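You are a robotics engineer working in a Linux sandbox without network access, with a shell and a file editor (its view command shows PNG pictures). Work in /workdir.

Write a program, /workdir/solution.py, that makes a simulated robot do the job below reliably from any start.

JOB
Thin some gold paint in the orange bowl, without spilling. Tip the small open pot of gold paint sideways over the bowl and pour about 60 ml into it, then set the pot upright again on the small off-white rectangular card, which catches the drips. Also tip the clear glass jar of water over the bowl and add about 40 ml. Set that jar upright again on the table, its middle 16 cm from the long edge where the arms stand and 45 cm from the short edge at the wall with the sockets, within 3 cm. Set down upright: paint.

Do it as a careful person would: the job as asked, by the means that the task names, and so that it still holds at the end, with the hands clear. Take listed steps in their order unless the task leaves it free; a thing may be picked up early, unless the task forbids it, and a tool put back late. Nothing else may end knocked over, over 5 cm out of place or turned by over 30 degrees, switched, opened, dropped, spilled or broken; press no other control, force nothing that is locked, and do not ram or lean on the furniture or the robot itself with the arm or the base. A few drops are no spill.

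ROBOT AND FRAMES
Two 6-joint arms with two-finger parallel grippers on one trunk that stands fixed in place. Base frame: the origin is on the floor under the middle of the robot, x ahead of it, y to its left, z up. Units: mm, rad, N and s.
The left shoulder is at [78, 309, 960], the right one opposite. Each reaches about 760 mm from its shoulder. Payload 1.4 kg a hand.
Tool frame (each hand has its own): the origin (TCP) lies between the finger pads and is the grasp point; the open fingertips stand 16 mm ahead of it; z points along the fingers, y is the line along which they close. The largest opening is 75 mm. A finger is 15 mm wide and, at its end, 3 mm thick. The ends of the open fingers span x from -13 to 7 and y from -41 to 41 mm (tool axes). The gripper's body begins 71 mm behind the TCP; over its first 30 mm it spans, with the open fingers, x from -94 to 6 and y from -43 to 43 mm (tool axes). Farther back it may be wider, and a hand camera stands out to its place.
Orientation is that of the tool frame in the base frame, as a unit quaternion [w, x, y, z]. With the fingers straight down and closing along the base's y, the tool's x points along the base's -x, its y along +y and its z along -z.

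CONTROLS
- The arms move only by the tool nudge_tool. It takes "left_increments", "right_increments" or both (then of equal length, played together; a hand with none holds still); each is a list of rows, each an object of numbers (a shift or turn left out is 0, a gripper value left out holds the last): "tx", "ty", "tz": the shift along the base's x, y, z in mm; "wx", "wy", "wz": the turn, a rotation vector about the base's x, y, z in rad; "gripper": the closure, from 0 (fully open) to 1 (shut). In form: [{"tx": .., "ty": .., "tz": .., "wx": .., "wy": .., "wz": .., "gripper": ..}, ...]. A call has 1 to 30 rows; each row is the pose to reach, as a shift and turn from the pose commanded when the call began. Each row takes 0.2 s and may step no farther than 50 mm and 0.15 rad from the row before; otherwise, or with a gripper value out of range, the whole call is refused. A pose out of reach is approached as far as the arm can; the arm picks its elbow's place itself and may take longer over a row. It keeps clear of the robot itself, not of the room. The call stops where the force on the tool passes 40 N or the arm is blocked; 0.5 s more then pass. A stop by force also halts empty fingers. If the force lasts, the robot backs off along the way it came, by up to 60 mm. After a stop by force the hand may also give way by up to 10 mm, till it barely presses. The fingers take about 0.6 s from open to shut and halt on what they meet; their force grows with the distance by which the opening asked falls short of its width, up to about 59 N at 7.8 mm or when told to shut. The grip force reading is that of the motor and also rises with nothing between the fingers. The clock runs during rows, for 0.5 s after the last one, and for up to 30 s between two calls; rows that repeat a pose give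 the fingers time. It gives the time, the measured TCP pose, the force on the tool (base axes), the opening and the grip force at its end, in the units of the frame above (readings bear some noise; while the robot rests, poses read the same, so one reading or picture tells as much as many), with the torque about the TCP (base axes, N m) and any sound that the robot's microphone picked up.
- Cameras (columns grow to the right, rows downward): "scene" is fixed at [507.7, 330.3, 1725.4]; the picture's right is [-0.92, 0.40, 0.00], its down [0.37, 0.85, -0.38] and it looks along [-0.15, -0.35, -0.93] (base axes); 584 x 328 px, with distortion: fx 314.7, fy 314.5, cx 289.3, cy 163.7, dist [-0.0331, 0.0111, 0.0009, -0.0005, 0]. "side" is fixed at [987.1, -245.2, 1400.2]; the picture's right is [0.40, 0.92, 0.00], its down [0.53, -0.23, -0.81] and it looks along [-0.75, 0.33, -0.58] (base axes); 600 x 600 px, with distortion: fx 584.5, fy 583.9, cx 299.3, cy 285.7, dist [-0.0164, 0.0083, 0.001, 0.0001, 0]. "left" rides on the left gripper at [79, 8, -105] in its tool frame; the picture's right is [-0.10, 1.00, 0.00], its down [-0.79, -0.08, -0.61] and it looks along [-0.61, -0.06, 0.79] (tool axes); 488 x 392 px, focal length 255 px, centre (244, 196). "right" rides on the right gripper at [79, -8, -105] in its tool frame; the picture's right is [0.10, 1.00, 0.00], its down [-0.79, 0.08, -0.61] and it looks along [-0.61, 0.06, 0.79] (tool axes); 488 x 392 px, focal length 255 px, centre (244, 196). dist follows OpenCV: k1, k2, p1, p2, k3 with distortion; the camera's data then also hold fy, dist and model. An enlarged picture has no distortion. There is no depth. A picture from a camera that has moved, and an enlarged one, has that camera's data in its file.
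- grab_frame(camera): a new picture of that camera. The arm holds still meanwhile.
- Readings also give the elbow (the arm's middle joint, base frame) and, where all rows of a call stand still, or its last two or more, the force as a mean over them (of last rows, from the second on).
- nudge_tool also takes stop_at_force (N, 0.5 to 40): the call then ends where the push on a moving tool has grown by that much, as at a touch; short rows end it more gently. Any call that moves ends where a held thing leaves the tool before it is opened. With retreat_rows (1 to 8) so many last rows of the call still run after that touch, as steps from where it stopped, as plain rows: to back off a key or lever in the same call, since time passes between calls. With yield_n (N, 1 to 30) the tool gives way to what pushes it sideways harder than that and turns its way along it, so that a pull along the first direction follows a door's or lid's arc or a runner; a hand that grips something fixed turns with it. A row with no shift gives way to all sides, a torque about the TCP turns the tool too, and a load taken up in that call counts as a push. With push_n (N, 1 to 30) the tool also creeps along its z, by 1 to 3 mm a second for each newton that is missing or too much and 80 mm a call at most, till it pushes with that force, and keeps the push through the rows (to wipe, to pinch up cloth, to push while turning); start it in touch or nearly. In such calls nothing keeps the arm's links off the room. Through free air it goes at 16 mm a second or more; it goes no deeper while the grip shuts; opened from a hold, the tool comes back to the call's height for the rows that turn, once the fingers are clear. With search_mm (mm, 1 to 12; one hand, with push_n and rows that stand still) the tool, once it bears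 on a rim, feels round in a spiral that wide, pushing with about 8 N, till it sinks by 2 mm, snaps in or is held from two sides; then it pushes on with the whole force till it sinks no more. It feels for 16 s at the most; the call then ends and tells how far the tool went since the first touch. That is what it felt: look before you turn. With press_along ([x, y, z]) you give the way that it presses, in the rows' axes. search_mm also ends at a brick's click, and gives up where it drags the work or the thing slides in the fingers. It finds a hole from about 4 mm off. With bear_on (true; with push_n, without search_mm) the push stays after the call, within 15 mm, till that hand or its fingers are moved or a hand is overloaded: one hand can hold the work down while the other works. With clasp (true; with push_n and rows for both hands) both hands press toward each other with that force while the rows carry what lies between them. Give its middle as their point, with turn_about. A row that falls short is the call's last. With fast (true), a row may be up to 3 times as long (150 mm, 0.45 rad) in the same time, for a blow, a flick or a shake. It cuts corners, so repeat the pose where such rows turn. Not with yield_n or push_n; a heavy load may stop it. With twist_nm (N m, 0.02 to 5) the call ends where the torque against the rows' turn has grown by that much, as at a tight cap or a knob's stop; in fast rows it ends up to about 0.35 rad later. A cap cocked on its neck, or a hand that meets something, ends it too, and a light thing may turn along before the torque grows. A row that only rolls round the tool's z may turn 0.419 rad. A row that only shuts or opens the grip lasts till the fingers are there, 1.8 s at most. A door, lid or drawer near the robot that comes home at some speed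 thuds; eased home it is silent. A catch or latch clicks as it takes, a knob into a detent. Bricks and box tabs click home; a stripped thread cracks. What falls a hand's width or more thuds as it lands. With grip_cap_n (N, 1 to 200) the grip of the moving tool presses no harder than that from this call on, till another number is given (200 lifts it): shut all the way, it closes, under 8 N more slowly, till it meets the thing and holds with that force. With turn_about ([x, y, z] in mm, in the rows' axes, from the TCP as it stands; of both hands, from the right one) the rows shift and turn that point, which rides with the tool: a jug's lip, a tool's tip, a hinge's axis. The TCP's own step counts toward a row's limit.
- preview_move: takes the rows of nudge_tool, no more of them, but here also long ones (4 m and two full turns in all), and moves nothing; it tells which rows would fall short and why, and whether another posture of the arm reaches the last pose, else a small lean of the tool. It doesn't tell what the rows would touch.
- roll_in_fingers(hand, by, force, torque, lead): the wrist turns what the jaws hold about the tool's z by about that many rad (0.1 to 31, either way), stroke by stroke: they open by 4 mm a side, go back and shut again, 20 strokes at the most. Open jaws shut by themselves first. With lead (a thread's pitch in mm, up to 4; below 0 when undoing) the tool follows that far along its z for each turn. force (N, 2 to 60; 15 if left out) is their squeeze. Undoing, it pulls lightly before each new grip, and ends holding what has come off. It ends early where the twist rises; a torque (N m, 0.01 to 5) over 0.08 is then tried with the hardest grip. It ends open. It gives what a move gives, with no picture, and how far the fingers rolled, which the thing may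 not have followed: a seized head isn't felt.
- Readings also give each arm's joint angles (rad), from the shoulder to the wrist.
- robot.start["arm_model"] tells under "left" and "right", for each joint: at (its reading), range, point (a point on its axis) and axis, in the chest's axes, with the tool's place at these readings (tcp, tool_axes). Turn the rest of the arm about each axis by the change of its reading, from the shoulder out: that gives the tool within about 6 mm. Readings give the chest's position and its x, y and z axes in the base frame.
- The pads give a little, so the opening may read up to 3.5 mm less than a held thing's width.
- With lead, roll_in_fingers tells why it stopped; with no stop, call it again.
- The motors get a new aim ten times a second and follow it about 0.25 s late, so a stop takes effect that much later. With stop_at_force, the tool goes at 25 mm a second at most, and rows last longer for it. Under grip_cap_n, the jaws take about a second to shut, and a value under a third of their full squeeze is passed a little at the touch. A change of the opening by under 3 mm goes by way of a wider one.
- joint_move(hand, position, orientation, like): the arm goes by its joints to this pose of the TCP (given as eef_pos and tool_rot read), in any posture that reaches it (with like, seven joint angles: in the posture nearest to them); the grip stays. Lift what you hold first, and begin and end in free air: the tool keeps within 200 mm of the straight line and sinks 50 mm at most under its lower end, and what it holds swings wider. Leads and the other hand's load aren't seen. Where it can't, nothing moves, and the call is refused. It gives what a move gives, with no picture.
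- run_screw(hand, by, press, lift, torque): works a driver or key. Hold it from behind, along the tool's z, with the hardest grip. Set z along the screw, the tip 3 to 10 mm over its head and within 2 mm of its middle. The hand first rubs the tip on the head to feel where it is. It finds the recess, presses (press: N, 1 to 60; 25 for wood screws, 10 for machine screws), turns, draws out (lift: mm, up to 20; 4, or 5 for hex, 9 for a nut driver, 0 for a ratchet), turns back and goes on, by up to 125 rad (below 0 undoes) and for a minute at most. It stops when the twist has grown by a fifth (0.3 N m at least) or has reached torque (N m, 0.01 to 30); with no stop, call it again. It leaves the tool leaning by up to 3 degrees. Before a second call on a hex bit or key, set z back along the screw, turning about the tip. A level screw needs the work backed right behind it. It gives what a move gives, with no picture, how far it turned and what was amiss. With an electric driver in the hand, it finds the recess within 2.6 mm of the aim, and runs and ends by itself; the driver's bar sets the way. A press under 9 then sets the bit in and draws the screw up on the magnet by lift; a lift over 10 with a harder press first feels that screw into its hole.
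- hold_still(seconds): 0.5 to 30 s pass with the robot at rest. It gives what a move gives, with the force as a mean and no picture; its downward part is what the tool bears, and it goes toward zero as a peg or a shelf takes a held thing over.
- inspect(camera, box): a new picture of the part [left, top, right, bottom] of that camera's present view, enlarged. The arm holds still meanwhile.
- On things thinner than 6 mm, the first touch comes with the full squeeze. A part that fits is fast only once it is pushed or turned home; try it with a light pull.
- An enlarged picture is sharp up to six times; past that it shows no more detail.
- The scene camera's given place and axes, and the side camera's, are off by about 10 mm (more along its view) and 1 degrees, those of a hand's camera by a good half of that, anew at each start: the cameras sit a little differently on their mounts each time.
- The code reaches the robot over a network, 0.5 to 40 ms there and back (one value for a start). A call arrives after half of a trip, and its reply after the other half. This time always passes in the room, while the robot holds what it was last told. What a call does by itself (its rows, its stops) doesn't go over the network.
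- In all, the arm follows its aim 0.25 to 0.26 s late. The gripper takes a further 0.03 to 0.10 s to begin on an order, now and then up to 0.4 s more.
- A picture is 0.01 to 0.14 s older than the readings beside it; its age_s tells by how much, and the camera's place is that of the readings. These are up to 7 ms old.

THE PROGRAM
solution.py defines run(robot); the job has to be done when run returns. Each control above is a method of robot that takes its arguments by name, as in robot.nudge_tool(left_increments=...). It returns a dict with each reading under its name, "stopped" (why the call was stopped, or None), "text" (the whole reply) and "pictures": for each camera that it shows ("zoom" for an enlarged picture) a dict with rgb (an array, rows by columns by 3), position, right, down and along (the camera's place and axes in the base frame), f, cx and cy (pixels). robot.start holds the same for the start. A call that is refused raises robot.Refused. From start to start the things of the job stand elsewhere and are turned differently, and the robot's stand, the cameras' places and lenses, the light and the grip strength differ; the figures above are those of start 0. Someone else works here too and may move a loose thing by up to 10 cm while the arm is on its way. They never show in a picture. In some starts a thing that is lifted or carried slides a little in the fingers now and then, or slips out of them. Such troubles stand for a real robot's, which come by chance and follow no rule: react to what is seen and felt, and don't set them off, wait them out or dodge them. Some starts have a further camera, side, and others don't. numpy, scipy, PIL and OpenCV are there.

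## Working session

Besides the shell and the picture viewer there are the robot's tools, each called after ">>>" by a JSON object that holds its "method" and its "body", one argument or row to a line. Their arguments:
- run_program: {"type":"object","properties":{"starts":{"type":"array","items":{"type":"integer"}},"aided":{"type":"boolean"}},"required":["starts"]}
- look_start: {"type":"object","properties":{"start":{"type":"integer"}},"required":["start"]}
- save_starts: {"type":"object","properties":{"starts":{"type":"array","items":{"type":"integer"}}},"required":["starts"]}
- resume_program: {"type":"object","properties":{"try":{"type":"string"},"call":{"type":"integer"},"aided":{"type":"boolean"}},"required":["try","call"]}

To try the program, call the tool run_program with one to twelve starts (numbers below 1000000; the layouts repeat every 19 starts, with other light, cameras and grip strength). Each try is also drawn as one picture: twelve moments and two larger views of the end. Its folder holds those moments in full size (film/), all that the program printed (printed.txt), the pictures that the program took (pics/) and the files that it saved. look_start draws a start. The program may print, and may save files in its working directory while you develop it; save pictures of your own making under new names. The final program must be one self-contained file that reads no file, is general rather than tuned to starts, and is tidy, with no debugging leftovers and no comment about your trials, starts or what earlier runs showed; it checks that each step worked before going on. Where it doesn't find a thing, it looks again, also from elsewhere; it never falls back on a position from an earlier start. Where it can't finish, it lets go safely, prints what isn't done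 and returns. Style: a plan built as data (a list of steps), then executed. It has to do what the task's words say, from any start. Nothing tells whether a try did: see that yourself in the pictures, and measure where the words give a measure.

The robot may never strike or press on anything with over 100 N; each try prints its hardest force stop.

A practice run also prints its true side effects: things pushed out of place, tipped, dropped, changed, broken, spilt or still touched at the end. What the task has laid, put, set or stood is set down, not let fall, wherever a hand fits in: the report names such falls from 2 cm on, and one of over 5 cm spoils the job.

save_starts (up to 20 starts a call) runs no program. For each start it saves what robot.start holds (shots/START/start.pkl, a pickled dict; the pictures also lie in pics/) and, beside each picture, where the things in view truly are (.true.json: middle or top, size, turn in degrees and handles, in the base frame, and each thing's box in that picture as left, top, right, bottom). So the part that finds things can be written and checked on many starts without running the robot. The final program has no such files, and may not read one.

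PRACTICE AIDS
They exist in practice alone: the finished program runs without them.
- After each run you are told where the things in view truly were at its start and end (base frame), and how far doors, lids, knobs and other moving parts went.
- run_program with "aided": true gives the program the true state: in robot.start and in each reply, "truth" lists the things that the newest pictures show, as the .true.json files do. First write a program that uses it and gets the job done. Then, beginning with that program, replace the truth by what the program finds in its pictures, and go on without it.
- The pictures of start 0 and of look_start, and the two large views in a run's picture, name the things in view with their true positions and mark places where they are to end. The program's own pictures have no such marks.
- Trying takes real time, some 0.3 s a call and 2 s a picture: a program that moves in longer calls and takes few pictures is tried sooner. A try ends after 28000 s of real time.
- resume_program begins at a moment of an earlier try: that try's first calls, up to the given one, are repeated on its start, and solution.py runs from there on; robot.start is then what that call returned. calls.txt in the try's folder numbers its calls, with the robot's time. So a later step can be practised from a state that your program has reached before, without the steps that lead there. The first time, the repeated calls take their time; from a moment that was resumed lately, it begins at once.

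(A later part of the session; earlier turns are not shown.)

```bash
cd /workdir/dev && cat p3_arm.py p4_room.py
```

```text
# ---------------------------------------------------------------- the arms

class Chain:
    """The kinematics of one arm, in the base frame."""

    JOINTS = [0, 1, 3, 4, 5, 6]
    STIFFNESS = np.array([80e3, 80e3, 80e3, 20e3, 20e3, 20e3])

    def __init__(self, start, side):
        model = start["arm_model"][side]
        chest = Pose(np.array(start["chest position"]), np.array(start["chest axes"]).T)
        self.home = np.array(model["at"])[self.JOINTS]
        self.low, self.high = np.array(model["range"])[self.JOINTS].T
        self.points = chest.apply(np.array(model["point"])[self.JOINTS])
        axes = np.array(model["axis"])[self.JOINTS] @ chest.R.T
        self.axes = axes / np.linalg.norm(axes, axis=1)[:, None]
        self.tool = chest @ Pose(np.array(model["tcp"]), Rotation.from_matrix(np.array(model["tool_axes"]).T).as_matrix())

    def _walk(self, joints):
        link, points, axes = Pose(np.zeros(3), np.eye(3)), [], []
        for point, axis, angle in zip(self.points, self.axes, joints - self.home):
            points.append(link.apply(point))
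            axes.append(link.R @ axis)
            turn = rotation(axis * angle)
            link = link @ Pose(point - turn @ point, turn)
        return link @ self.tool, np.array(points), np.array(axes)

    def forward(self, joints):
        return self._walk(joints)[0]

    def inverse(self, pose, joints):
        """The joint angles for the pose that are nearest to the given ones, or None."""
        weights = np.array([1, 1, 1, 200, 200, 200.0])
        for _ in range(30):
            now, points, axes = self._walk(joints)
            error = now.offset_to(pose) * weights
            if np.linalg.norm(error) < 0.1:
                return joints
            jacobian = np.c_[np.cross(axes, now.p - points), axes].T * weights[:, None]
            step = np.linalg.solve(jacobian.T @ jacobian + 25 * np.eye(6), jacobian.T @ error)
            joints = np.clip(joints + step * min(1, 0.5 / np.abs(step).max()), self.low, self.high)
        return None

    def sag(self, joints, weight):
        """How far the soft joints give under a weight in the hand."""
        pose, points, axes = self._walk(joints)
        return -weight * np.cross(axes, pose.p - points)[:, 2] / self.STIFFNESS

    def margin(self, joints):
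        return np.minimum(joints - self.low, self.high - joints).min()


class Calibration:
    """A Kalman filter for the map's place and scale, the joints' offsets and the cameras' mounts."""

    PIVOT = np.array([450.0, 0.0, TABLE_Z])
    JOINTS = {"left": slice(7, 13), "right": slice(19, 25)}
    MOUNT = {"left": slice(13, 19), "right": slice(25, 31)}

    def __init__(self):
        arm = [0.025, 0.012, 0.015, 0.045, 0.04, 0.04] + [5.0, 4.0, 8.0] + [0.007] * 3
        self.spread = np.array([20, 20, 1.5, 0.004, 0.006, 0.02, 0.012] + 2 * arm)
        self.state = np.zeros(len(self.spread))
        self.covariance = np.diag(self.spread ** 2)

    @property
    def scale(self):
        return 1 + self.state[6]

    def to_map(self, pose, state):
        turn = rotation(state[3:6])
        return Pose(self.PIVOT + state[:3] + (1 + state[6]) * turn @ (pose.p - self.PIVOT), turn @ pose.R)

    def to_base(self, pose):
        turn = rotation(self.state[3:6]).T
        return Pose(self.PIVOT + turn @ (pose.p - self.PIVOT - self.state[:3]) / self.scale, turn @ pose.R)

    def loosen(self, side, angle):
        index = np.arange(len(self.state))[self.JOINTS[side]]
        self.covariance[index, index] += angle ** 2

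    def absorb(self, misfit, noise):
        """Take in a measurement, given by its misfit for a state; refuse one that is far off."""
        base = misfit(self.state)
        slope = np.array([(misfit(self.state + step) - base) / step.sum() for step in np.diag(self.spread / 100)]).T
        spread = slope @ self.covariance @ slope.T + noise
        if base @ np.linalg.solve(spread, base) > 80:
            return False
        gain = self.covariance @ slope.T @ np.linalg.inv(spread)
        self.state = self.state - gain @ base
        self.covariance = self.covariance - gain @ spread @ gain.T
        return True


class Load(NamedTuple):
    """A thing in the hand, with its pose in the tool's frame."""
    thing: Thing
    pose: Pose


class Arm:
    """One arm with its camera, moved by poses in the map's frame."""

    FINGERTIPS = np.array([[5.5, -39.1, 16.0], [5.5, 39.1, 16.0]])
    FINGER = np.array([[7, -1, 19], [7, 6, 19], [-12, -1, 17], [7, 35, -58], [7, 35, -80], [-55, -2, -60.0]])
    RAIL = np.array([[7, -75, -59], [7, 75, -59], [20, -75, -100], [20, 75, -100.0]])
    ROW_TIME = 0.2

    def __init__(self, robot, side, calibration):
        self.robot, self.side, self.calibration = robot, side, calibration
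        self.chain = Chain(robot.start, side)
        self.foot = at_height(self.chain.points[0], 0)
        self.reply = robot.start
        self.aim = self._read_pose()
        self.target = self.joints
        self.trim = np.zeros(6)
        self.weight = 0.0
        self.load = None
        self.first_view = View(robot.start["pictures"][side])
        self.lens = self.aim.inverse() @ self.first_view.pose
        self.backdrop = self.first_view.rgb.max(-1)
        self.placed_views = 0
        self.knows_fingertips = False

    def read(self, name):
        return self.reply[f"{self.side}_{name}"]

    def _read_pose(self):
        w, x, y, z = self.read("tool_rot")
        return Pose(np.array(self.read("eef_pos")), Rotation.from_quat([x, y, z, w]).as_matrix())

    @property
    def joints(self):
        return np.array(self.read("joint angles"))[Chain.JOINTS]

    @property
    def joint_offsets(self):
        return self.calibration.state[Calibration.JOINTS[self.side]]

    def _true(self, pose, state):
        bent = self.chain.forward(self.joints + state[Calibration.JOINTS[self.side]])
        return self.calibration.to_map(bent @ self.chain.forward(self.joints).inverse() @ pose, state)

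    def _mount_error(self, state):
        error = state[Calibration.MOUNT[self.side]]
        return Pose(error[:3], rotation(error[3:]))

    @property
    def pose(self):
        return self._true(self._read_pose(), self.calibration.state)

    @property
    def mount(self):
        return self.lens @ self._mount_error(self.calibration.state)

    @property
    def tilt(self):
        return np.arccos(min(1.0, (self.pose @ self.load.pose).R[2, 2]))

    def holding(self, pose):
        """The tool's pose that puts the held thing at this pose."""
        return pose @ self.load.pose.inverse()

    def grips(self, thing):
        return abs(self.read("finger_gap") - 2 * thing.radius + 2) < 6 and self.read("grasp_force") > 15

    def solve(self, poses):
        """The joint readings that go with a run of poses, or None if one is out of reach."""
        joints, path = self.joints + self.joint_offsets, []
        for pose in poses:
            joints = self.chain.inverse(self.calibration.to_base(pose), joints)
            if joints is None:
                return None
            path.append(joints - self.joint_offsets)
        return path

    def _aim(self, joints, weight):
        return self.chain.forward(joints + self.trim - self.chain.sag(joints, weight))

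    def _nudge(self, aims, **extra):
        names = ("tx", "ty", "tz", "wx", "wy", "wz")
        rows = [dict(zip(names, map(float, self.aim.offset_to(aim))), **extra) for aim in aims]
        self.reply = self.robot.nudge_tool(**{f"{self.side}_increments": rows})
        self.aim = aims[-1]
        if self.reply["stopped"] or "out of reach" in self.reply["text"]:
            self.target = self.joints
            self.aim = self._aim(self.target, self.weight)
            raise Trouble(f"the {self.side} arm stopped short: {self.reply['stopped'] or 'out of reach'}")

    def follow_joints(self, path, weight=None):
        """Run through joint readings, one a row, while the weight allowed for passes to a new one."""
        weights = np.linspace(self.weight, self.weight if weight is None else weight, len(path) + 1)[1:]
        aims = [self._aim(joints, borne) for joints, borne in zip(path, weights)]
        self.target, self.weight = path[-1], weights[-1]
        for first in range(0, len(aims), 30):
            self._nudge(aims[first:first + 30])

    def follow(self, poses, weight=None):
        path = self.solve(poses)
        if path is None:
            raise Trouble(f"the {self.side} arm cannot reach a pose")
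        self.follow_joints(path + path[-1:], weight)

    def between(self, start, goal, speed=130.0, spin=0.4):
        """Rows from one pose to another, swinging about the arm's foot."""
        swing = bearing(goal.p - self.foot) - bearing(start.p - self.foot)

        def swung(pose, angle):
            turn = rotation(angle * UP)
            return Pose(self.foot + turn @ (pose.p - self.foot), turn @ pose.R)

        def at(part):
            return swung(start.moved(offset * part), swing * part)

        offset = start.offset_to(swung(goal, -swing))
        paces = 20 * np.array([at(part).offset_to(at(part + 0.05)) for part in (0, 0.5, 0.95)])
        seconds = max(np.linalg.norm(paces[:, :3], axis=1).max() / speed, np.linalg.norm(paces[:, 3:], axis=1).max() / spin)
        return [at(part) for part in eased(max(2, int(np.ceil(seconds / self.ROW_TIME))))]

    def go(self, goal, speed=130.0):
        self.follow(self.between(self.pose, goal, speed))

    def make_up_lag(self, share):
        """Lead the coming moves by a share of what the joints lag behind now."""
        self.trim = np.clip(self.trim + share * (self.target - self.joints), -2.5 * DEG, 2.5 * DEG)

    def bear(self, weight):
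        self.follow_joints([self.target] * 4, weight)

    def grip(self, closure):
        self._nudge([self.aim] * 3, gripper=closure)

    def wait(self, seconds):
        self.reply = self.robot.hold_still(seconds=seconds)

    def _hidden(self, hulls):
        """The pixels that these hulls, given in the tool's frame, cover in the hand's picture."""
        view = self.first_view.placed(self.mount)
        hidden = np.zeros(view.free.shape, np.uint8)
        for hull in hulls:
            cv2.fillConvexPoly(hidden, cv2.convexHull(view.project(hull).round().astype(np.int32)), 1)
        return hidden > 0

    def past_load(self, view):
        """The view without what the held thing hides."""
        if self.load is None:
            return view
        view = view.placed(view.pose)
        view.free = view.free & ~self._hidden([self.load.pose.apply(self.load.thing.hull(2))])
        return view

    def look(self, table):
        """A picture from the hand, placed on the map; it also refines the calibration."""
        raw = View(self.robot.grab_frame(camera=self.side)["pictures"][self.side])
        if not self.knows_fingertips and self.read("finger_gap") > 74:
            self.backdrop = np.maximum(self.backdrop, raw.rgb.max(-1))
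            self.knows_fingertips = self.placed_views > 0 and self._find_fingertips()
        finger = self.FINGER + [0, self.read("finger_gap") / 2, 0]
        raw.free = ~self._hidden([finger, finger * [1, -1, 1], self.RAIL])

        def expected(state):
            return self._true(raw.pose @ self._mount_error(state), state)

        self.calibration.loosen(self.side, 0.1 * DEG)
        for rough in (False, True)[self.placed_views < 2:]:
            found = table.locate(self.past_load(raw).placed(expected(self.calibration.state)), rough)
            if found is not None:
                pose, covariance = found
                noise = 2 * covariance + np.diag([0.6] * 3 + [0.15 * DEG] * 3) ** 2
                if self.calibration.absorb(lambda state: expected(state).offset_to(pose), noise):
                    self.placed_views += 1
                    break
        return raw.placed(expected(self.calibration.state))

    def _find_fingertips(self):
        """Fix the camera's mount from where the open fingertips show."""

        def expected(state):
            return self.first_view.placed(self.lens @ self._mount_error(state)).project(self.FINGERTIPS)

        tips = [fingertip(self.backdrop, guess) for guess in expected(self.calibration.state)]
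        if any(tip is None for tip in tips):
            return False
        return self.calibration.absorb(lambda state: (expected(state) - tips).ravel(), np.diag([0.7, 1.2] * 2) ** 2)


def fingertip(brightness, guess):
    """The topmost pixel of the dark finger near the guess, or None."""
    u, v = guess.round().astype(int)
    window = brightness[v - 26:v + 38, u - 30:u + 30].astype(np.float32)
    dark, light = np.percentile(window[-8:], 15), np.median(window[:15])
    _, labels = cv2.connectedComponents((window < (dark + light) / 2).astype(np.uint8), connectivity=4)
    if light < 2 * dark or not labels[-1].any():
        return None
    rows, columns = np.nonzero(labels == np.bincount(labels[-1][labels[-1] > 0]).argmax())
    top = rows < rows.min() + 5
    if rows.min() == 0 or top.sum() > 40:
        return None
    return np.array([columns[top].mean() + u - 30, rows.min() + v - 26.5])



# ---------------------------------------------------------------- choosing poses

GRASP = Pose(44 * UP, hand_axes(0, 48 * DEG))
CARRY_HEIGHT = 80.0


def standing(place, azimuth, height=0.0):
    return Pose(at_height(place, height), rotation(azimuth * UP))


def backed(pose, distance):
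    return pose.shifted(-distance * pose.R[:, 2])


class Room:
    """What is known of the table and the things on it, and how much room they leave a hand."""

    HAND = np.array([[0, 39, 14, 8], [-8, 42, -15, 14], [-15, 47, -40, 20], [-15, 55, -65, 22], [-60, 50, -66, 18]])
    HAND = np.vstack([HAND, HAND * [1, -1, 1, 1],
                      [[-44, 0, -85, 45], [-44, 0, -130, 42], [-44, 0, -185, 48], [84, 0, -112, 27]]])
    CAMERA = HAND[-1, :3]
    BEAM_EDGE, BEAM_ROOM, SHOULDER_ROOM = np.array([135.0, 860.0]), 52.0, 95.0

    def __init__(self):
        self.places = {}
        self.front = None
        self.wall = None

    def spots(self, near=None, reach=0.0):
        """Places where a thing may stand, all or those within reach of a place."""
        spots = plane_grid(TableMap.CORNER, np.array(TableMap.SHAPE) // 4, step=4).reshape(-1, 3)
        depth = (spots - self.front.point) @ self.front.inward
        spots = spots[(depth > 5) & (depth < 400)]
        return spots if near is None else spots[np.linalg.norm(spots - at_height(near, 0), axis=1) < reach]

    @staticmethod
    def balls(arm, pose):
        """Centres and radii of balls that cover the hand and what it holds."""
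        held = np.zeros((0, 3)) if arm.load is None else arm.load.pose.apply(arm.load.thing.hull())
        return pose.apply(np.vstack([Room.HAND[:, :3], held])), np.r_[Room.HAND[:, 3], np.zeros(len(held))]

    def clearance(self, arm, pose, joints, spared):
        """The least room that the arm has at this pose: to things, the wall, the robot's body and its joints' ends."""
        camera = arm.chain.forward(joints).apply(self.CAMERA)
        gaps = [2 + 200 * max(arm.chain.margin(joints), 0),
                np.linalg.norm(np.maximum(camera[[0, 2]] - self.BEAM_EDGE, 0)) - self.BEAM_ROOM,
                np.linalg.norm((camera - arm.foot)[:2]) - self.SHOULDER_ROOM]
        centres, radii = self.balls(arm, pose)
        if self.wall is not None:
            gaps.append(((centres - self.wall.point) @ self.wall.inward - radii).min())
        for thing, place in self.places.items():
            if thing not in spared:
                aside = np.linalg.norm((centres - place.p)[:, :2], axis=1) - thing.radius
                above = centres[:, 2] - TABLE_Z - thing.height
                gaps.append((np.hypot(aside.clip(0), above.clip(0)) - radii).min())
        return min(gaps)

    def choose(self, arm, options, spared=()):
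        """Of the options, each a choice, its poses and its price, the choice that is roomiest for its price."""
        best, least = None, np.inf
        for choice, poses, price in sorted(options, key=lambda option: option[2]):
            path = arm.solve(poses) if price < least else None
            if path is not None:
                room = min(self.clearance(arm, pose, joints, (CARD, *spared)) for pose, joints in zip(poses, path))
                if room > 1 and np.exp(-room / 15) + price < least:
                    best, least = choice, np.exp(-room / 15) + price
        if best is None:
            raise Trouble(f"the {arm.side} arm has no room")
        return best

    def route(self, arm, goal):
        """Rows to the goal: straight there, or up, across and down."""
        start = arm.pose
        options = []
        for price, extra in ((0, None), (0.03, 0), (0.06, 35), (0.09, 75)):
            corners = [start, goal]
            if extra is not None:
                top = max(start.p[2], goal.p[2]) + extra
                corners[1:1] = [end.shifted((top - end.p[2]) * UP) for end in corners if top > end.p[2] + 1]
            rows = [row for a, b in zip(corners, corners[1:]) for row in arm.between(a, b)]
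            options.append((rows, [row for row in rows if np.linalg.norm(row.p - start.p) > 15] or rows[-1:], price))
        return self.choose(arm, options)

    def overlook(self, arm, place):
        """A pose from which the empty hand's camera looks down on the place, clear of the fingers."""
        options = []
        for pitch in (0, 9, 18, 28, 38):
            for turn in (0, -25, 25):
                axes = hand_axes(bearing(place - arm.foot) + turn * DEG, pitch * DEG)
                pose = Pose(at_height(place, 40) - axes @ (arm.lens.p + 285 * np.array([-0.34, 0, 0.94])), axes)
                options.append((pose, [pose], abs(pitch - 16) / 150 + abs(turn) / 250))
        return self.choose(arm, options)

    def grasp_azimuth(self, arm, vessel, place, grasp):
        """The side from which the hand best takes the vessel at a place, or leaves it there."""
        options = []
        for turn in range(-80, 81, 8):
            azimuth = bearing(place - arm.foot) + turn * DEG
            pose = standing(place, azimuth) @ grasp
            poses = [backed(pose, 75).shifted(50 * UP), backed(pose, 75), backed(pose, 35), pose,
                     pose.shifted(CARRY_HEIGHT * UP)]
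            options.append((azimuth, poses, 0.25 * (turn * DEG) ** 2))
        return self.choose(arm, options, (vessel,))

    def tipped(self, arm, pouring, stance, tilt):
        """The tool's pose with the held vessel's lip over the bowl, tipped by tilt."""
        azimuth, aside = stance
        toward = heading(azimuth + aside)
        axes = rotation(tilt * np.cross(UP, toward)) @ rotation(azimuth * UP)
        lip = axes @ (pouring.lip * heading(aside) + arm.load.thing.height * UP)
        pose = arm.holding(Pose(self.places[BOWL].p + pouring.lead * toward - lip, axes))
        centres, radii = self.balls(arm, pose)
        room = np.interp(tilt, [0, 40 * DEG], [CARRY_HEIGHT - BOWL.height, 13])
        return pose.shifted((TABLE_Z + BOWL.height + room - (centres[:, 2] - radii).min()) * UP)

    def stance(self, arm, pouring):
        """The hand's azimuth for a pour, and how far aside from that the vessel tips."""
        options = []
        for turn in range(-60, 61, 12):
            for aside in (-90, -78, -66, -54, 54, 66, 78, 90):
                stance = bearing(self.places[BOWL].p - arm.foot) + turn * DEG, aside * DEG
                poses = [self.tipped(arm, pouring, stance, part * pouring.tilt) for part in (0, 0.4, 0.75, 1.05)]
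                options.append((stance, poses, 0.2 * (turn * DEG) ** 2 + 0.3 * ((abs(aside) - 54) * DEG) ** 2))
        return self.choose(arm, options, (BOWL,))
```

```bash
cd /workdir/dev && cat p5_job.py; cat d_log.py x_which.py x_watch.py lg.py
```

```text
# ---------------------------------------------------------------- the job

class Pouring(NamedTuple):
    """How a vessel is poured: its lip's radius and lead past the bowl's middle, and the tilt that gives the amount."""
    side: str
    vessel: Thing
    amount: float
    weights: tuple
    lip: float
    lead: float
    tilt: float
    ml_per_tilt: float
    rate: float
    hold: float


PAINT = Pouring("left", POT, 60, (3.2, 2.5), lip=21, lead=12, tilt=80.4 * DEG, ml_per_tilt=3 / DEG, rate=8 * DEG, hold=5)
WATER = Pouring("right", JAR, 40, (3.0, 2.6), lip=32, lead=15, tilt=71 * DEG, ml_per_tilt=3 / DEG, rate=16 * DEG, hold=2)
JAR_SPOT = {"front": 160.0, "wall": 450.0}
LOOK_TILT, BRINK_TILT = 45 * DEG, 52 * DEG


class Job:
    """The steps of the job. Each checks its work and raises Trouble if it has not worked."""

    def __init__(self, robot):
        self.robot = robot
        self.calibration = Calibration()
        self.arms = {side: Arm(robot, side, self.calibration) for side in ("left", "right")}
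        self.room = Room()
        self.table = None
        self.lean = np.zeros(6)
        self.doubted = {}
        self.taken_from = {}
        self.tilts = {}
        self.in_bowl = {}

    # looking

    def travel(self, arm, goal):
        arm.follow(self.room.route(arm, goal))

    def park(self, arm):
        azimuth = {"left": 50, "right": -35}[arm.side] * DEG
        if arm.load is None:
            goal = Pose(at_height(arm.foot + 265 * heading(azimuth), 270), hand_axes(azimuth, 15 * DEG))
        else:
            goal = arm.holding(standing(arm.foot + 380 * heading(azimuth / 3), azimuth / 3, 150))
        if np.linalg.norm(goal.p - arm.pose.p) > 30:
            self.travel(arm, goal)

    def scene(self):
        """A sharp top view from the scene camera, with the arms out of the way."""
        for arm in self.arms.values():
            self.park(arm)
        whole = View(self.robot.grab_frame(camera="scene")["pictures"]["scene"])
        corners = [np.array([i, j]) * 0.324 * whole.size for i in range(3) for j in range(3)]
        boxes = [np.r_[corner, corner + 0.352 * whole.size].astype(int).tolist() for corner in corners]
        top = top_view(whole, [View(self.robot.inspect(camera="scene", box=box)["pictures"]["zoom"]) for box in boxes])
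        return top.placed(top.pose.moved(self.lean))

    def look_down(self, arm, place):
        self.travel(arm, self.room.overlook(arm, place))
        return arm.look(self.table)

    def note(self, view, things):
        """Enter those of the things that the view shows anywhere on the table."""
        for thing in things:
            found = search(view, thing, self.room.spots())
            if found is not None:
                self.room.places[thing] = found

    def hunt(self, thing):
        """Look for a thing that is not where it was: from above, then along the table with the free hands."""
        held = [arm.load.thing for arm in self.arms.values() if arm.load is not None]
        top = self.scene()
        self.room.places.pop(thing, None)
        self.note(top, [other for other in THINGS if other not in held])
        front = self.room.front
        along = np.cross(UP, front.inward)
        for arm in self.arms.values():
            for aside in (-200, 0, 200):
                if thing not in self.room.places and arm.load is None:
                    reach = (arm.foot - front.point) @ along + aside
                    self.note(self.look_down(arm, front.point + 130 * front.inward + reach * along), [thing])
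            self.park(arm)
        if thing not in self.room.places:
            raise Trouble(f"the {thing.name} is nowhere to be seen")

    def spot(self, view, thing):
        """The thing's pose in the view, at its known place or within a push from there, or None."""
        before = self.room.places[thing]
        near = fit(view, thing.parts, before, on_table(thing), 21)
        if near.score > thing.proof and apart(near.pose.p, before.p) < 14:
            return near.pose
        return search(view, thing, self.room.spots(before.p, 140))

    def glimpse(self, view, thing):
        """The thing's pose in a low view, or None if it seems to have been moved. Each place is doubted only once."""
        before = self.room.places[thing]
        near = fit(view, thing.parts, before, on_table(thing), 21)
        if near.score > thing.proof and apart(near.pose.p, before.p) < 14:
            return near.pose
        if thing in self.doubted and apart(self.doubted[thing].p, before.p) < 6:
            return before
        self.doubted[thing] = before
        return None

    def locate(self, arm, thing):
        """Hold the empty hand over the thing and fix its place. Gives the view."""
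        for _ in range(4):
            if thing not in self.room.places:
                self.hunt(thing)
            place = self.room.places[thing].p
            view = self.look_down(arm, place)
            found = self.spot(view, thing)
            if found is None:
                self.hunt(thing)
                continue
            self.room.places[thing] = found
            if apart(found.p, place) < 45:
                return view
        raise Trouble(f"the {thing.name} does not stay where it is seen")

    def check_hold(self, arm):
        """Look at the held vessel and take in how it has slid in the fingers. Gives the view past it."""
        view = arm.look(self.table)
        if not arm.grips(arm.load.thing):
            raise Trouble(f"the {arm.load.thing.name} has slipped in the fingers")
        return arm.past_load(view)

    # handling

    def tip(self, arm, pouring, stance, start, end, rate, weight=None):
        count = max(2, int(np.ceil(abs(end - start) / rate / arm.ROW_TIME)))
        tilts = start + (end - start) * eased(count)
        arm.follow([self.room.tipped(arm, pouring, stance, tilt) for tilt in tilts], weight)

    def bowl_stays(self, view):
        """Bring the bowl's place up to date. Tells whether it is still under the vessel."""
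        before, found = self.room.places[BOWL], self.spot(view, BOWL)
        if found is None:
            return self.glimpse(view, BOWL) is not None
        self.room.places[BOWL] = found
        return apart(found.p, before.p) < 12

    def aim_at_bowl(self, arm, pouring):
        """Hold the vessel over the bowl, tipped as far as it stays dry. Gives the stance and the view."""
        for _ in range(5):
            place = self.room.places[BOWL]
            stance = self.room.stance(arm, pouring)
            self.travel(arm, self.room.tipped(arm, pouring, stance, 0))
            if self.bowl_stays(self.check_hold(arm)):
                arm.make_up_lag(0.5)
                self.tip(arm, pouring, stance, 0, LOOK_TILT, 18 * DEG)
                view = self.check_hold(arm)
                if self.bowl_stays(view):
                    return stance, view
                self.hold_upright(arm)
            if self.room.places[BOWL] is place:
                self.hunt(BOWL)
        raise Trouble("the bowl does not stay where it is seen")

    def let_flow(self, arm, pouring, stance, tilt):
        """Tip to the tilt in one go, so that the stream stays clear of the vessel's wall, and back."""
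        self.tip(arm, pouring, stance, LOOK_TILT, BRINK_TILT, 8 * DEG)
        asked = tilt + np.clip(BRINK_TILT - arm.tilt, -3 * DEG, 3 * DEG)
        self.tilts[pouring] = tilt
        self.tip(arm, pouring, stance, BRINK_TILT, asked, pouring.rate, pouring.weights[1])
        arm.wait(pouring.hold)
        self.tilts[pouring] = arm.tilt
        self.tip(arm, pouring, stance, asked, LOOK_TILT, 30 * DEG)
        arm.wait(2)

    def hold_upright(self, arm):
        held = arm.pose @ arm.load.pose
        arm.go(arm.holding(standing(held.apply(GRASP.p), bearing(held.R[:, 0]), CARRY_HEIGHT)), speed=60)

    def lower(self, arm, place, azimuth, floor):
        """Stand the held vessel on the place and take the hand away."""
        for height in (12, 0):
            arm.make_up_lag(0.7)
            arm.go(arm.holding(standing(place, azimuth, floor + height)), speed=25)
        self.release(arm)

    def release(self, arm):
        arm.bear(0.0)
        if arm.load is not None:
            self.room.places[arm.load.thing] = standing((arm.pose @ arm.load.pose).p, 0)
        arm.load = None
        arm.grip(0.0)
        arm.trim *= 0
        arm.go(backed(arm.pose, 75), speed=40)

    def jar_spot(self):
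        edges = (self.room.front, JAR_SPOT["front"]), (self.room.wall, JAR_SPOT["wall"])
        return at_height(sum((edge.point @ edge.inward + distance * self.calibration.scale) * edge.inward
                             for edge, distance in edges), 0)

    # steps

    def survey(self):
        top = self.scene()
        lean = TableMap(top).lean([arm.first_view for arm in self.arms.values()])
        self.lean = self.lean + lean
        top = top.placed(top.pose.moved(lean))
        self.table = TableMap(top)
        turns = np.arange(-12, 12.1, 0.5) * DEG
        self.room.front = table_edge(top, at_height((380, -100), 0), heading(0), 190, 900, turns)
        if self.room.front is None:
            raise Trouble("the table's long edge is not to be seen")
        self.note(top, THINGS)

    def find_wall(self):
        arm, front = self.arms["right"], self.room.front
        inward = np.cross(UP, front.inward)
        arm.look(self.table)
        seen = []
        for azimuth, back in ((-65, 90), (-50, 110), (-75, 50), (-40, 70)):
            beside = front.point + ((arm.foot - front.point) @ inward - back) * inward
            self.travel(arm, Pose(at_height(beside + 80 * front.inward, 235), hand_axes(azimuth * DEG, 25 * DEG)))
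            edge = table_edge(arm.look(self.table), beside + 110 * front.inward - 300 * inward, inward, 220, 190, [0])
            if edge is not None:
                for other in seen:
                    if abs((edge.point - other.point) @ inward) < 18:
                        self.room.wall = Edge((edge.point + other.point) / 2, inward)
                        return self.park(arm)
                seen.append(edge)
        raise Trouble("the table's short edge is not to be seen")

    def find_bowl(self, side):
        self.locate(self.arms[side], BOWL)

    def pick_up(self, pouring):
        arm, vessel = self.arms[pouring.side], pouring.vessel
        if arm.load is not None:
            return
        self.locate(arm, vessel)
        place = self.room.places[vessel].p
        azimuth = self.room.grasp_azimuth(arm, vessel, place, GRASP)
        across = np.cross(UP, heading(azimuth))
        self.travel(arm, backed(standing(place, azimuth) @ GRASP, 75))
        for distance, lag_share in ((50, 0.0), (28, 0.7), (0, 0.7)):
            found = self.glimpse(arm.look(self.table), vessel)
            if found is None:
                raise Trouble(f"the {vessel.name} seems to have been moved")
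            place = place + 0.7 * np.clip((found.p - place) @ across, -4, 4) * across
            arm.make_up_lag(lag_share)
            arm.go(backed(standing(place, azimuth) @ GRASP, distance), speed=35)
        arm.grip(1.0)
        if not arm.grips(vessel):
            raise Trouble(f"the fingers have not closed on the {vessel.name}")
        local = arm.pose.inverse() @ standing(place, azimuth)
        arm.load = Load(vessel, local.shifted([0, -local.apply(GRASP.p)[1], 0]))
        self.taken_from[vessel] = self.room.places.pop(vessel).p
        self.check_hold(arm)
        arm.trim *= 0
        arm.bear(pouring.weights[pouring in self.tilts])
        arm.go(arm.holding(standing(place, azimuth, CARRY_HEIGHT)), speed=60)
        self.check_hold(arm)

    def pour(self, pouring):
        self.pick_up(pouring)
        arm = self.arms[pouring.side]
        stance, view = self.aim_at_bowl(arm, pouring)
        arm.make_up_lag(0.7)
        self.let_flow(arm, pouring, stance, pouring.tilt)
        self.check_hold(arm)
        self.tip(arm, pouring, stance, LOOK_TILT, 0, 25 * DEG)
        arm.wait(3)
        self.check_hold(arm)

    def set_down(self, pouring, support):
        self.pick_up(pouring)
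        arm, vessel = self.arms[pouring.side], pouring.vessel
        floor = 0 if support is None else support.height
        for _ in range(4):
            if support is not None and support not in self.room.places:
                self.hunt(support)
            place = self.jar_spot() if support is None else self.room.places[support].p
            azimuth = self.room.grasp_azimuth(arm, vessel, place, arm.load.pose.inverse())
            arm.trim *= 0
            for before, height in ((65, CARRY_HEIGHT), (0, floor + 30))[support is None:]:
                self.travel(arm, arm.holding(standing(place - before * heading(azimuth), azimuth, height)))
                view = self.check_hold(arm)
                if support is not None and self.glimpse(view, support) is None:
                    self.hunt(support)
                    break
            else:
                break
        else:
            raise Trouble(f"the {support.name} does not stay where it is seen")
        self.lower(arm, place, azimuth, floor)
        view = self.locate(arm, vessel)
        if support is not None:
            self.room.places[support] = self.spot(view, support) or self.room.places[support]
            place = self.room.places[support].p
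        if apart(self.room.places[vessel].p, place) > 14:
            raise Trouble(f"the {vessel.name} does not stand on its place")

    def rest(self, side):
        self.park(self.arms[side])

    # when a step has not worked

    def recover(self):
        """Hold a vessel that is still in the fingers upright; open a low, empty hand and draw it back."""
        for arm in self.arms.values():
            arm.wait(0.5)
            arm.trim *= 0
            if arm.load is not None and arm.read("finger_gap") > 25:
                self.hold_upright(arm)
            elif arm.load is not None or arm.pose.p[2] < TABLE_Z + 90:
                self.release(arm)

    def let_go(self):
        """Stand held vessels back where they were taken from, and take the hands away."""
        for arm in self.arms.values():
            if arm.load is not None:
                place = self.taken_from[arm.load.thing]
                azimuth = self.room.grasp_azimuth(arm, arm.load.thing, place, arm.load.pose.inverse())
                self.travel(arm, arm.holding(standing(place, azimuth, 30)))
                self.lower(arm, place, azimuth, 0)
            self.park(arm)


PLAN = [
    ("look over the table", Job.survey),
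    ("find the table's short edge", Job.find_wall),
    ("find the bowl for the paint", Job.find_bowl, "left"),
    ("pick up the paint pot", Job.pick_up, PAINT),
    ("pour 60 ml of paint into the bowl", Job.pour, PAINT),
    ("set the paint pot on the card", Job.set_down, PAINT, CARD),
    ("take the left hand away", Job.rest, "left"),
    ("find the bowl for the water", Job.find_bowl, "right"),
    ("pick up the water jar", Job.pick_up, WATER),
    ("pour 40 ml of water into the bowl", Job.pour, WATER),
    ("set the water jar on its spot", Job.set_down, WATER, None),
    ("take the right hand away", Job.rest, "right"),
]
ATTEMPTS = 4


def attempt(job, name, step, *arguments):
    """Run a step. Tells whether it has worked."""
    try:
        step(job, *arguments)
        return True
    except (Trouble, job.robot.Refused) as trouble:
        print(f"Trouble in the step '{name}': {trouble}.")
        return False


def run(robot):
    job = Job(robot)
    for index, step in enumerate(PLAN):
        for _ in range(ATTEMPTS):
            if attempt(job, *step):
                break
            attempt(job, "recover", Job.recover)
        else:
            attempt(job, "let go", Job.let_go)
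            print("Not done: " + "; ".join(name for name, *_ in PLAN[index:]) + ".")
            return
    print("Done.")


# ======== development logging (not part of the final program)
import pickle, time, traceback, sys
np.set_printoptions(precision=1,suppress=True,linewidth=200)
LOG=[]; MOVES=[]; OUT=open('log.txt','w'); T0=time.time(); CUR={}
def say(*a): print('%4d %5.1f'%(time.time()-T0,CUR.get('t',0)),*a,file=OUT,flush=True)
def keep(tag,view,a=None,**k):
    LOG.append(dict(tag=tag,t=CUR.get('t'),view=dict(vars(view),pose=tuple(view.pose),free=np.packbits(view.free)),tool=None if a is None else tuple(a.pose),
        side=None if a is None else a.side,load=None if a is None or a.load is None else (a.load.thing.name,tuple(a.load.pose)),gap=None if a is None else a.read('finger_gap'),
        places={t.name:tuple(p) for t,p in CUR['job'].room.places.items()},truth=CUR.get('truth'),**k))
_print=print
def print(*a,**k):
    _print(*a,**k)
    if 'file' not in k: say('PRINT',*a)
class Spy:
    def __init__(s,r): s._r=r; s.start=r.start; s.Refused=r.Refused
    def __getattr__(s,n):
        f=getattr(s._r,n)
        def g(**k):
            r=f(**k); CUR['t']=r.get('time_s',CUR.get('t',0)); CUR['truth']=r.get('truth')
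            if r.get('stopped'): say('STOPPED',n,r['stopped'],repr(r['text'][-400:]))
            if 'heard' in r['text'] or 'sound' in r['text']: say('SOUND',[l for l in r['text'].split('\n') if 'heard' in l or 'sound' in l])
            return r
        return g
def wrap(cls,name,after=None,before=None):
    f=getattr(cls,name)
    def g(self,*a,**k):
        if before: before(self,*a,**k)
        r=f(self,*a,**k)
        if after: after(self,r,*a,**k)
        return r
    setattr(cls,name,g)
def caller():
    return '>'.join(f.name for f in traceback.extract_stack() if hasattr(Job,f.name))
def after_look(a,v,table):
    keep(caller(),v,a,n=a.placed_views); tr=[(t['centre'],t['tilt']) for t in (CUR.get('truth') or []) if a.load is not None and t['name']=={POT:'poster paint jar',JAR:'rinsing jar'}[a.load.thing]]
    ves='' if a.load is None else a.pose@a.load.pose
    say('look',len(LOG)-1,caller(),a.placed_views,a.knows_fingertips,'gap',a.read('finger_gap'),*([] if a.load is None else ['ves',ves.apply(a.load.thing.height/2*UP),round(np.arccos(min(1,ves.R[2,2]))/DEG,1),tr]))
def after_follow(a,r,path,weight=None):
    MOVES.append(dict(side=a.side,path=np.array(path),trim=a.trim.copy(),weight=a.weight,got=a.joints,sag=a.chain.sag(a.joints,1.0),force=a.read('force'),held=a.load is not None,who=caller()))
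    e=a.chain.forward(a.target).offset_to(a.chain.forward(a.joints)); R=a.chain.forward(a.target).R
    say('  move',a.side[0],len(path),a.pose.p.round(),'err',e[:3],'lat %.1f'%(e[:3]@R[:,1]),e[3:]/DEG,'F',a.read('force'),a.read('finger_gap'))
wrap(Arm,'look',after_look); wrap(Arm,'follow_joints',after_follow)
wrap(Arm,'grip',lambda a,r,c:say('  grip',c,a.read('finger_gap'),a.read('grasp_force'),a.pose.p))
wrap(Job,'scene',lambda j,r:keep('top',r))
wrap(Job,'hunt',None,lambda j,t:say('HUNT',t.name))
wrap(Job,'note',lambda j,r,v,t:say('note',{t.name:p.p[:2] for t,p in j.room.places.items()}))
_fit=fit
def fit(view,parts,pose,freedoms,reach):
    r=_fit(view,parts,pose,freedoms,reach); who=caller()
    if 'note' not in who: say('  fit',who.split('>')[-1],[t.name for t in THINGS if t.parts==parts],reach,r.pose.p-pose.p,round(float(r.score),2))
    return r
wrap(Job,'let_flow',lambda j,r,a,p,s,t:say('  POURED',p.vessel.name,'asked %.1f got %.1f'%(t/DEG,j.tilts[p]/DEG)))
wrap(Job,'recover',None,lambda j:say('RECOVER'))
wrap(Room,'grasp_azimuth',lambda r,az,a,v,p,g:say('  azimuth',round(az/DEG),'radial',round(bearing(p-a.foot)/DEG)))
wrap(Room,'stance',lambda r,s,a,*k:say('  stance',np.array(s)/DEG,'radial',round(bearing(r.places[BOWL].p-a.foot)/DEG)))
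_init=Job.__init__
def init(self,robot): CUR['job']=self; _init(self,robot)
Job.__init__=init
_run=run
def run(robot):
    try: _run(Spy(robot))
    except BaseException: say(traceback.format_exc()); print(traceback.format_exc()[-300:])
    finally:
        j=CUR['job']; say('END',None if j.room.wall is None else j.jar_spot(),'scale %.3f'%j.calibration.scale,j.lean/DEG,{t.name:p.p[:2] for t,p in j.room.places.items()})
        pickle.dump(LOG,open('log.pkl','wb')); pickle.dump(MOVES,open('moves.pkl','wb'))
LAYOUTS={0: [372.0, -78.0], 1: [535.0, -65.0], 2: [396.0, -10.0], 3: [514.0, -149.0], 4: [472.0, -87.0], 5: [433.0, -28.0], 6: [487.0, -78.0], 7: [351.0, -91.0], 8: [325.0, -58.0], 9: [469.0, -35.0], 10: [455.0, -57.0], 11: [482.0, -56.0], 12: [499.0, 17.0], 13: [421.0, -65.0], 14: [441.0, 29.0], 15: [512.0, -87.0], 16: [570.0, -58.0], 17: [460.0, -16.0], 18: [604.0, -28.0]}
def layout(robot):
    c=[t['centre'] for t in robot.start['truth'] if t['name']=='bead bowl'][0]
    return min(LAYOUTS,key=lambda n:np.hypot(LAYOUTS[n][0]-c[0],LAYOUTS[n][1]-c[1]))
# per layout: where the water goes, water tilt, water lead, paint mode
VAR={0:('bowl',71,15),7:('bowl',71,0),12:('bowl',71,30),2:('table',71,15),9:('table',74,15),13:('table',68,15)}
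def side(self,tag,place):
    sv=View(self.robot.start['pictures']['side']); u,v=sv.project(at_height(place,60)); h=62
    u=min(max(u,h),600-h); v=min(max(v,h),600-h)
    keep('side '+tag,View(self.robot.inspect(camera='side',box=[int(u-h),int(v-h),int(u+h),int(v+h)])['pictures']['zoom']))
_pour=Job.pour; _stays=Job.bowl_stays
def pour(self,pouring):
    mode,tw,lead=VAR[layout(self.robot)]
    if pouring is WATER: pouring=WATER._replace(tilt=tw*DEG,lead=lead)
    if mode=='bowl' or pouring is PAINT: return _pour(self,pouring)
    real=self.room.places[BOWL]; other=BOWL._replace(name='real bowl'); self.room.places[other]=real; self.room.places[BOWL]=standing(self.taken_from[JAR],0)
    Job.bowl_stays=lambda *a:True
    _pour(self,pouring)
    Job.bowl_stays=_stays; self.room.places[BOWL]=real; del self.room.places[other]
_wait=Arm.wait
def wait(self,s):
    j=CUR['job']
    if self.load is not None and self.load.thing is JAR and self.tilt>60*DEG:
        for k in range(4): side(j,'water hold %d'%k,j.room.places[BOWL].p); k<3 and _wait(self,0.5)
    else: _wait(self,s)
Arm.wait=wait
PLAN=[(n,{_pour:pour}.get(s,s),*a) for n,s,*a in PLAN]
PLAN.insert(-1,('look at the bowl',Job.find_bowl,'right'))
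import pickle, numpy as np, cv2
from core import *
def mkview(d):
    v=View.__new__(View); v.__dict__.update(d); v.pose=Pose(*d['pose'])
    if v.free is None: v.free=np.ones(v.rgb.shape[:2],bool)
    elif v.free.ndim==1: v.free=np.unpackbits(v.free)[:v.rgb.shape[0]*v.rgb.shape[1]].reshape(v.rgb.shape[:2])>0
    return v
def load(run):
    L=pickle.load(open(f'/workdir/runs/{run}/log.pkl','rb'))
    for l in L:
        if 'view' in l: l['view']=mkview(l['view'])
        if l.get('tool') is not None: l['tool']=Pose(*l['tool'])
    return L
def dots(im,uv,col=(255,0,0),r=12):
    for u,v in np.asarray(uv).reshape(-1,2):
        if abs(u)<5000 and abs(v)<5000: cv2.circle(im,(int(round(u*16)),int(round(v*16))),r,col,-1,cv2.LINE_AA,4)
def sheet(items,cols,w,out='/workdir/m.png'):
    ims=[]
    for t,im in items:
        im=cv2.resize(im,(w,int(im.shape[0]*w/im.shape[1])),interpolation=cv2.INTER_AREA if w<im.shape[1] else cv2.INTER_CUBIC)
        if im.ndim==2: im=np.repeat(im[...,None],3,-1)
        cv2.putText(im,str(t),(3,14),0,0.5,(255,0,255),1,cv2.LINE_AA); ims.append(im)
    rows=[]
    for i in range(0,len(ims),cols):
        r=ims[i:i+cols]; H=max(a.shape[0] for a in r); R=np.zeros((H,w*cols,3),np.uint8)
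        for j,a in enumerate(r): R[:a.shape[0],j*w:(j+1)*w]=a
        rows.append(R)
    cv2.imwrite(out,np.vstack(rows)[...,::-1])
```

```bash
cd /workdir && ls runs; ls runs/011_start45 runs/011_start45/film | head -40; grep -n -E "STOPPED|PRINT|RECOVER" runs/011_start45/log.txt | cut -c1-700; sed -n '/STOPPED/,+22p' runs/011_start45/log.txt | cut -c1-190; sed -n 1,200p runs/011_start45/calls.txt | sed -n 38,62p | cut -c1-200
```

```text
002_start12
003_start0
005_start0
005_start13
005_start4
006_start0
007_start0
008_start20
008_start21
008_start22
008_start23
008_start24
008_start25
008_start26
008_start27
008_start28
008_start29
008_start30
008_start31
009_start0
009_start21
009_start26
009_start28
010_start0
010_start13
010_start2
010_start4
010_start7
010_start9
011_start38
011_start40
011_start45
011_start47
011_start50
011_start51
runs/011_start45:
calls.txt
film
film.png
log.pkl
log.txt
moves.pkl
pics
printed.txt
solution.py

runs/011_start45/film:
00_0s.png
01_37s.png
02_50s.png
03_69s.png
04_90s.png
05_108s.png
06_124s.png
07_151s.png
08_181s.png
09_219s.png
10_245s.png
11_290s.png
30: 277  85.5 STOPPED nudge_tool stopped in row 8 (left hand): the held thing left the tool; the commanded pose is now the measured one " 74.9\nright_grasp_force: 0.1\nright_joint angles: [-0.567, -0.047, 0.0, 1.703, 1.213, 1.621, 0.003]\nright_elbow: [68.3, -303.2, 1224.9]\nleft joints allow a turn about the tool's z of: [1.92, -2.094]\nchest position: [-0.1, -0.0, 959.9]\nchest axes: [[1.0, 0.0, 0.0], [0.0, 1.0, 0.0], [0.0, 0.0, 1.0]]\nstopped in row 8 (left hand): the held thing left the tool; the commanded pose is now the measured one"
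31: 277  85.5 PRINT Trouble in the step 'pick up the paint pot': the left arm stopped short: stopped in row 8 (left hand): the held thing left the tool; the commanded pose is now the measured one.
32: 277  85.5 RECOVER
137: 804 290.0 PRINT Done.
 277  85.5 STOPPED nudge_tool stopped in row 8 (left hand): the held thing left the tool; the commanded pose is now the measured one " 74.9\nright_grasp_force: 0.1\nright_joint angles: [-0.5
 277  85.5 PRINT Trouble in the step 'pick up the paint pot': the left arm stopped short: stopped in row 8 (left hand): the held thing left the tool; the commanded pose is now the measured o
 277  85.5 RECOVER
 280  87.8   move l 4 [498. -28. 873.] err [ -4.4   3.5 -12.6] lat 0.1 [1.3 1.6 0. ] F [-1.6, 0.9, 0.4] 0.0
 282  89.5   grip 0.0 74.8 0.1 [496.7 -26.  870. ]
 287  92.3   move l 11 [447.  12. 896.] err [ -5.5   4.1 -24.5] lat -0.1 [2.  2.9 0.2] F [3.5, -2.3, -1.2] 74.8
 311  95.4   move l 7 [431.  15. 921.] err [ -8.1   6.7 -19. ] lat 0.8 [ 1.7  2.5 -0.1] F [-4.5, 3.9, -1.5] 74.8
 317  95.4 look 10 pick_up>locate>look_down 7 True gap 74.8
 317  95.4   fit spot ['paint pot'] 21 [-2.8  3.4  0. ] 0.74
 318  95.4   azimuth -45 radial -37
 322 100.6   move l 9 [445.  21. 818.] err [-10.4   5.4 -26. ] lat -3.7 [3.  3.2 0.4] F [1.0, -0.5, -1.2] 74.8
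 327 100.6 look 11 pick_up 8 True gap 74.8
 328 100.6   fit glimpse ['paint pot'] 21 [2.7 0.9 0. ] 0.66
 331 104.5   move l 6 [459.  11. 809.] err [-11.7   7.1 -19.6] lat -3.6 [2.7 2.7 0.2] F [-4.1, 1.6, 1.6] 74.8
 336 104.5 look 12 pick_up 9 True gap 74.8
 336 104.5   fit glimpse ['paint pot'] 21 [3.  1.1 0. ] 0.8
 340 108.2   move l 6 [481.  -5. 808.] err [-1.2  2.8 -4.9] lat 1.0 [ 0.8  0.7 -0.1] F [-3.6, 2.3, 1.5] 74.8
 346 108.2 look 13 pick_up 10 True gap 74.8
 346 108.2   fit glimpse ['paint pot'] 21 [1.7 1.7 0. ] 0.89
 349 111.8   move l 5 [498. -21. 795.] err [1.8 1.4 1. ] lat 2.3 [ 0.2 -0.  -0.2] F [-4.0, 3.7, 1.4] 74.8
 351 113.2   grip 1.0 57.6 56.9 [498.3 -21.9 795.5]
 354 113.2 look 14 pick_up>check_hold 11 True gap 57.6 ves [498.5 -19.5 792.8] 0.0 [([515.0, -20.0, 793.0], 0)]
 358 116.2   move l 4 [499. -20. 795.] err [ 2.1 -0.   1.8] lat 1.5 [ 0.2 -0.3  0. ] F [0.0, 1.8, 1.2] 57.6
38 92.3 s nudge_tool
39 93.4 s hold_still
40 95.4 s nudge_tool
41 95.4 s grab_frame
42 100.6 s nudge_tool
43 100.6 s grab_frame
44 104.5 s nudge_tool
45 104.5 s grab_frame
46 108.2 s nudge_tool
47 108.2 s grab_frame
48 111.8 s nudge_tool
49 113.2 s nudge_tool
50 113.2 s grab_frame
51 116.2 s nudge_tool
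52 118.4 s nudge_tool
53 118.5 s grab_frame
54 123.8 s nudge_tool
55 123.8 s grab_frame
56 128.7 s nudge_tool
57 128.7 s grab_frame
58 132.0 s nudge_tool
59 136.6 s nudge_tool
60 142.1 s hold_still
61 144.3 s nudge_tool
62 146.8 s hold_still
```

```bash
cd /workdir && sed -n 20,60p runs/011_start45/log.txt | cut -c1-170; sed -n 30,39p runs/011_start45/calls.txt; cat runs/011_start45/printed.txt | cut -c1-300 | head -20
```

```text
 242  72.0   move l 5 [465.  -3. 830.] err [-3.   0.3  1.9] lat -1.6 [ 0.2 -0.   0.2] F [-3.5, 2.4, 1.9] 74.9
 245  72.0 look 7 pick_up 4 True gap 74.9
 245  72.0   fit glimpse ['paint pot'] 21 [-1.6  1.6  0. ] 0.75
 250  75.5   move l 5 [479. -13. 812.] err [-2.1  0.4 -1.6] lat -1.0 [0.4 0.2 0.1] F [-4.6, 2.5, 0.8] 74.9
 253  75.5 look 8 pick_up 5 True gap 74.9
 253  75.5   fit glimpse ['paint pot'] 21 [1.5 0.2 0. ] 0.87
 258  79.0   move l 6 [498. -25. 797.] err [0.9 0.4 2.7] lat 0.9 [-0.4 -0.   0. ] F [-4.1, 2.2, 1.4] 74.9
 260  80.3   grip 1.0 57.8 57.4 [498.4 -25.6 796.6]
 264  80.3 look 9 pick_up>check_hold 6 True gap 57.8 ves [497.5 -25.1 792.9] 0.0 [([513.0, -25.0, 793.0], 0)]
 270  83.2   move l 4 [498. -26. 797.] err [ 1.1 -0.6  3.4] lat 0.2 [-0.4 -0.2  0. ] F [-4.1, 3.9, -1.7] 57.3
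 277  85.5 STOPPED nudge_tool stopped in row 8 (left hand): the held thing left the tool; the commanded pose is now the measured one " 74.9\nright_grasp_force: 0.1\nright
 277  85.5 PRINT Trouble in the step 'pick up the paint pot': the left arm stopped short: stopped in row 8 (left hand): the held thing left the tool; the commanded pose i
 277  85.5 RECOVER
 280  87.8   move l 4 [498. -28. 873.] err [ -4.4   3.5 -12.6] lat 0.1 [1.3 1.6 0. ] F [-1.6, 0.9, 0.4] 0.0
 282  89.5   grip 0.0 74.8 0.1 [496.7 -26.  870. ]
 287  92.3   move l 11 [447.  12. 896.] err [ -5.5   4.1 -24.5] lat -0.1 [2.  2.9 0.2] F [3.5, -2.3, -1.2] 74.8
 311  95.4   move l 7 [431.  15. 921.] err [ -8.1   6.7 -19. ] lat 0.8 [ 1.7  2.5 -0.1] F [-4.5, 3.9, -1.5] 74.8
 317  95.4 look 10 pick_up>locate>look_down 7 True gap 74.8
 317  95.4   fit spot ['paint pot'] 21 [-2.8  3.4  0. ] 0.74
 318  95.4   azimuth -45 radial -37
 322 100.6   move l 9 [445.  21. 818.] err [-10.4   5.4 -26. ] lat -3.7 [3.  3.2 0.4] F [1.0, -0.5, -1.2] 74.8
 327 100.6 look 11 pick_up 8 True gap 74.8
 328 100.6   fit glimpse ['paint pot'] 21 [2.7 0.9 0. ] 0.66
 331 104.5   move l 6 [459.  11. 809.] err [-11.7   7.1 -19.6] lat -3.6 [2.7 2.7 0.2] F [-4.1, 1.6, 1.6] 74.8
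 336 104.5 look 12 pick_up 9 True gap 74.8
 336 104.5   fit glimpse ['paint pot'] 21 [3.  1.1 0. ] 0.8
 340 108.2   move l 6 [481.  -5. 808.] err [-1.2  2.8 -4.9] lat 1.0 [ 0.8  0.7 -0.1] F [-3.6, 2.3, 1.5] 74.8
 346 108.2 look 13 pick_up 10 True gap 74.8
 346 108.2   fit glimpse ['paint pot'] 21 [1.7 1.7 0. ] 0.89
 349 111.8   move l 5 [498. -21. 795.] err [1.8 1.4 1. ] lat 2.3 [ 0.2 -0.  -0.2] F [-4.0, 3.7, 1.4] 74.8
 351 113.2   grip 1.0 57.6 56.9 [498.3 -21.9 795.5]
 354 113.2 look 14 pick_up>check_hold 11 True gap 57.6 ves [498.5 -19.5 792.8] 0.0 [([515.0, -20.0, 793.0], 0)]
 358 116.2   move l 4 [499. -20. 795.] err [ 2.1 -0.   1.8] lat 1.5 [ 0.2 -0.3  0. ] F [0.0, 1.8, 1.2] 57.6
 363 118.4   move l 8 [487. -13. 846.] err [-10.8  10.2 -30.4] lat -0.8 [2.8 3.4 0.3] F [-0.5, 2.0, -4.5] 57.6
 366 118.4 look 15 pick_up>check_hold 12 True gap 57.6 ves [485.5 -11.6 842.2] 4.6 [([502.0, -12.0, 843.0], 5)]
 367 118.4   stance [-66.7 -54. ] radial -55
 375 123.8   move l 10 [334. -75. 852.] err [ -8.1   8.1 -23.7] lat -4.6 [3.8 2.  0.5] F [3.4, -4.1, -4.0] 57.6
 378 123.8 look 16 pour>pour>aim_at_bowl>check_hold 13 True gap 57.6 ves [333.5 -73.4 849.8] 4.2 [([349.0, -75.0, 850.0], 4)]
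 378 123.8   fit spot ['bowl'] 21 [-0.2 -0.2  0. ] 0.97
 387 128.7   move l 14 [346. -64. 860.] err [-5.9  0.4 -6.9] lat -8.6 [-0.6  0.5  2.3] F [-2.5, 4.4, -1.9] 57.6
 390 128.7 look 17 pour>pour>aim_at_bowl>check_hold 14 True gap 57.6 ves [346.6 -61.9 858.3] 44.0 [([362.0, -64.0, 858.0], 44)]
30 79.0 s nudge_tool
31 80.3 s nudge_tool
32 80.3 s grab_frame
33 83.2 s nudge_tool
34 85.5 s nudge_tool
35 86.5 s hold_still
36 87.8 s nudge_tool
37 89.5 s nudge_tool
38 92.3 s nudge_tool
39 93.4 s hold_still
Trouble in the step 'pick up the paint pot': the left arm stopped short: stopped in row 8 (left hand): the held thing left the tool; the commanded pose is now the measured one.
Done.
```

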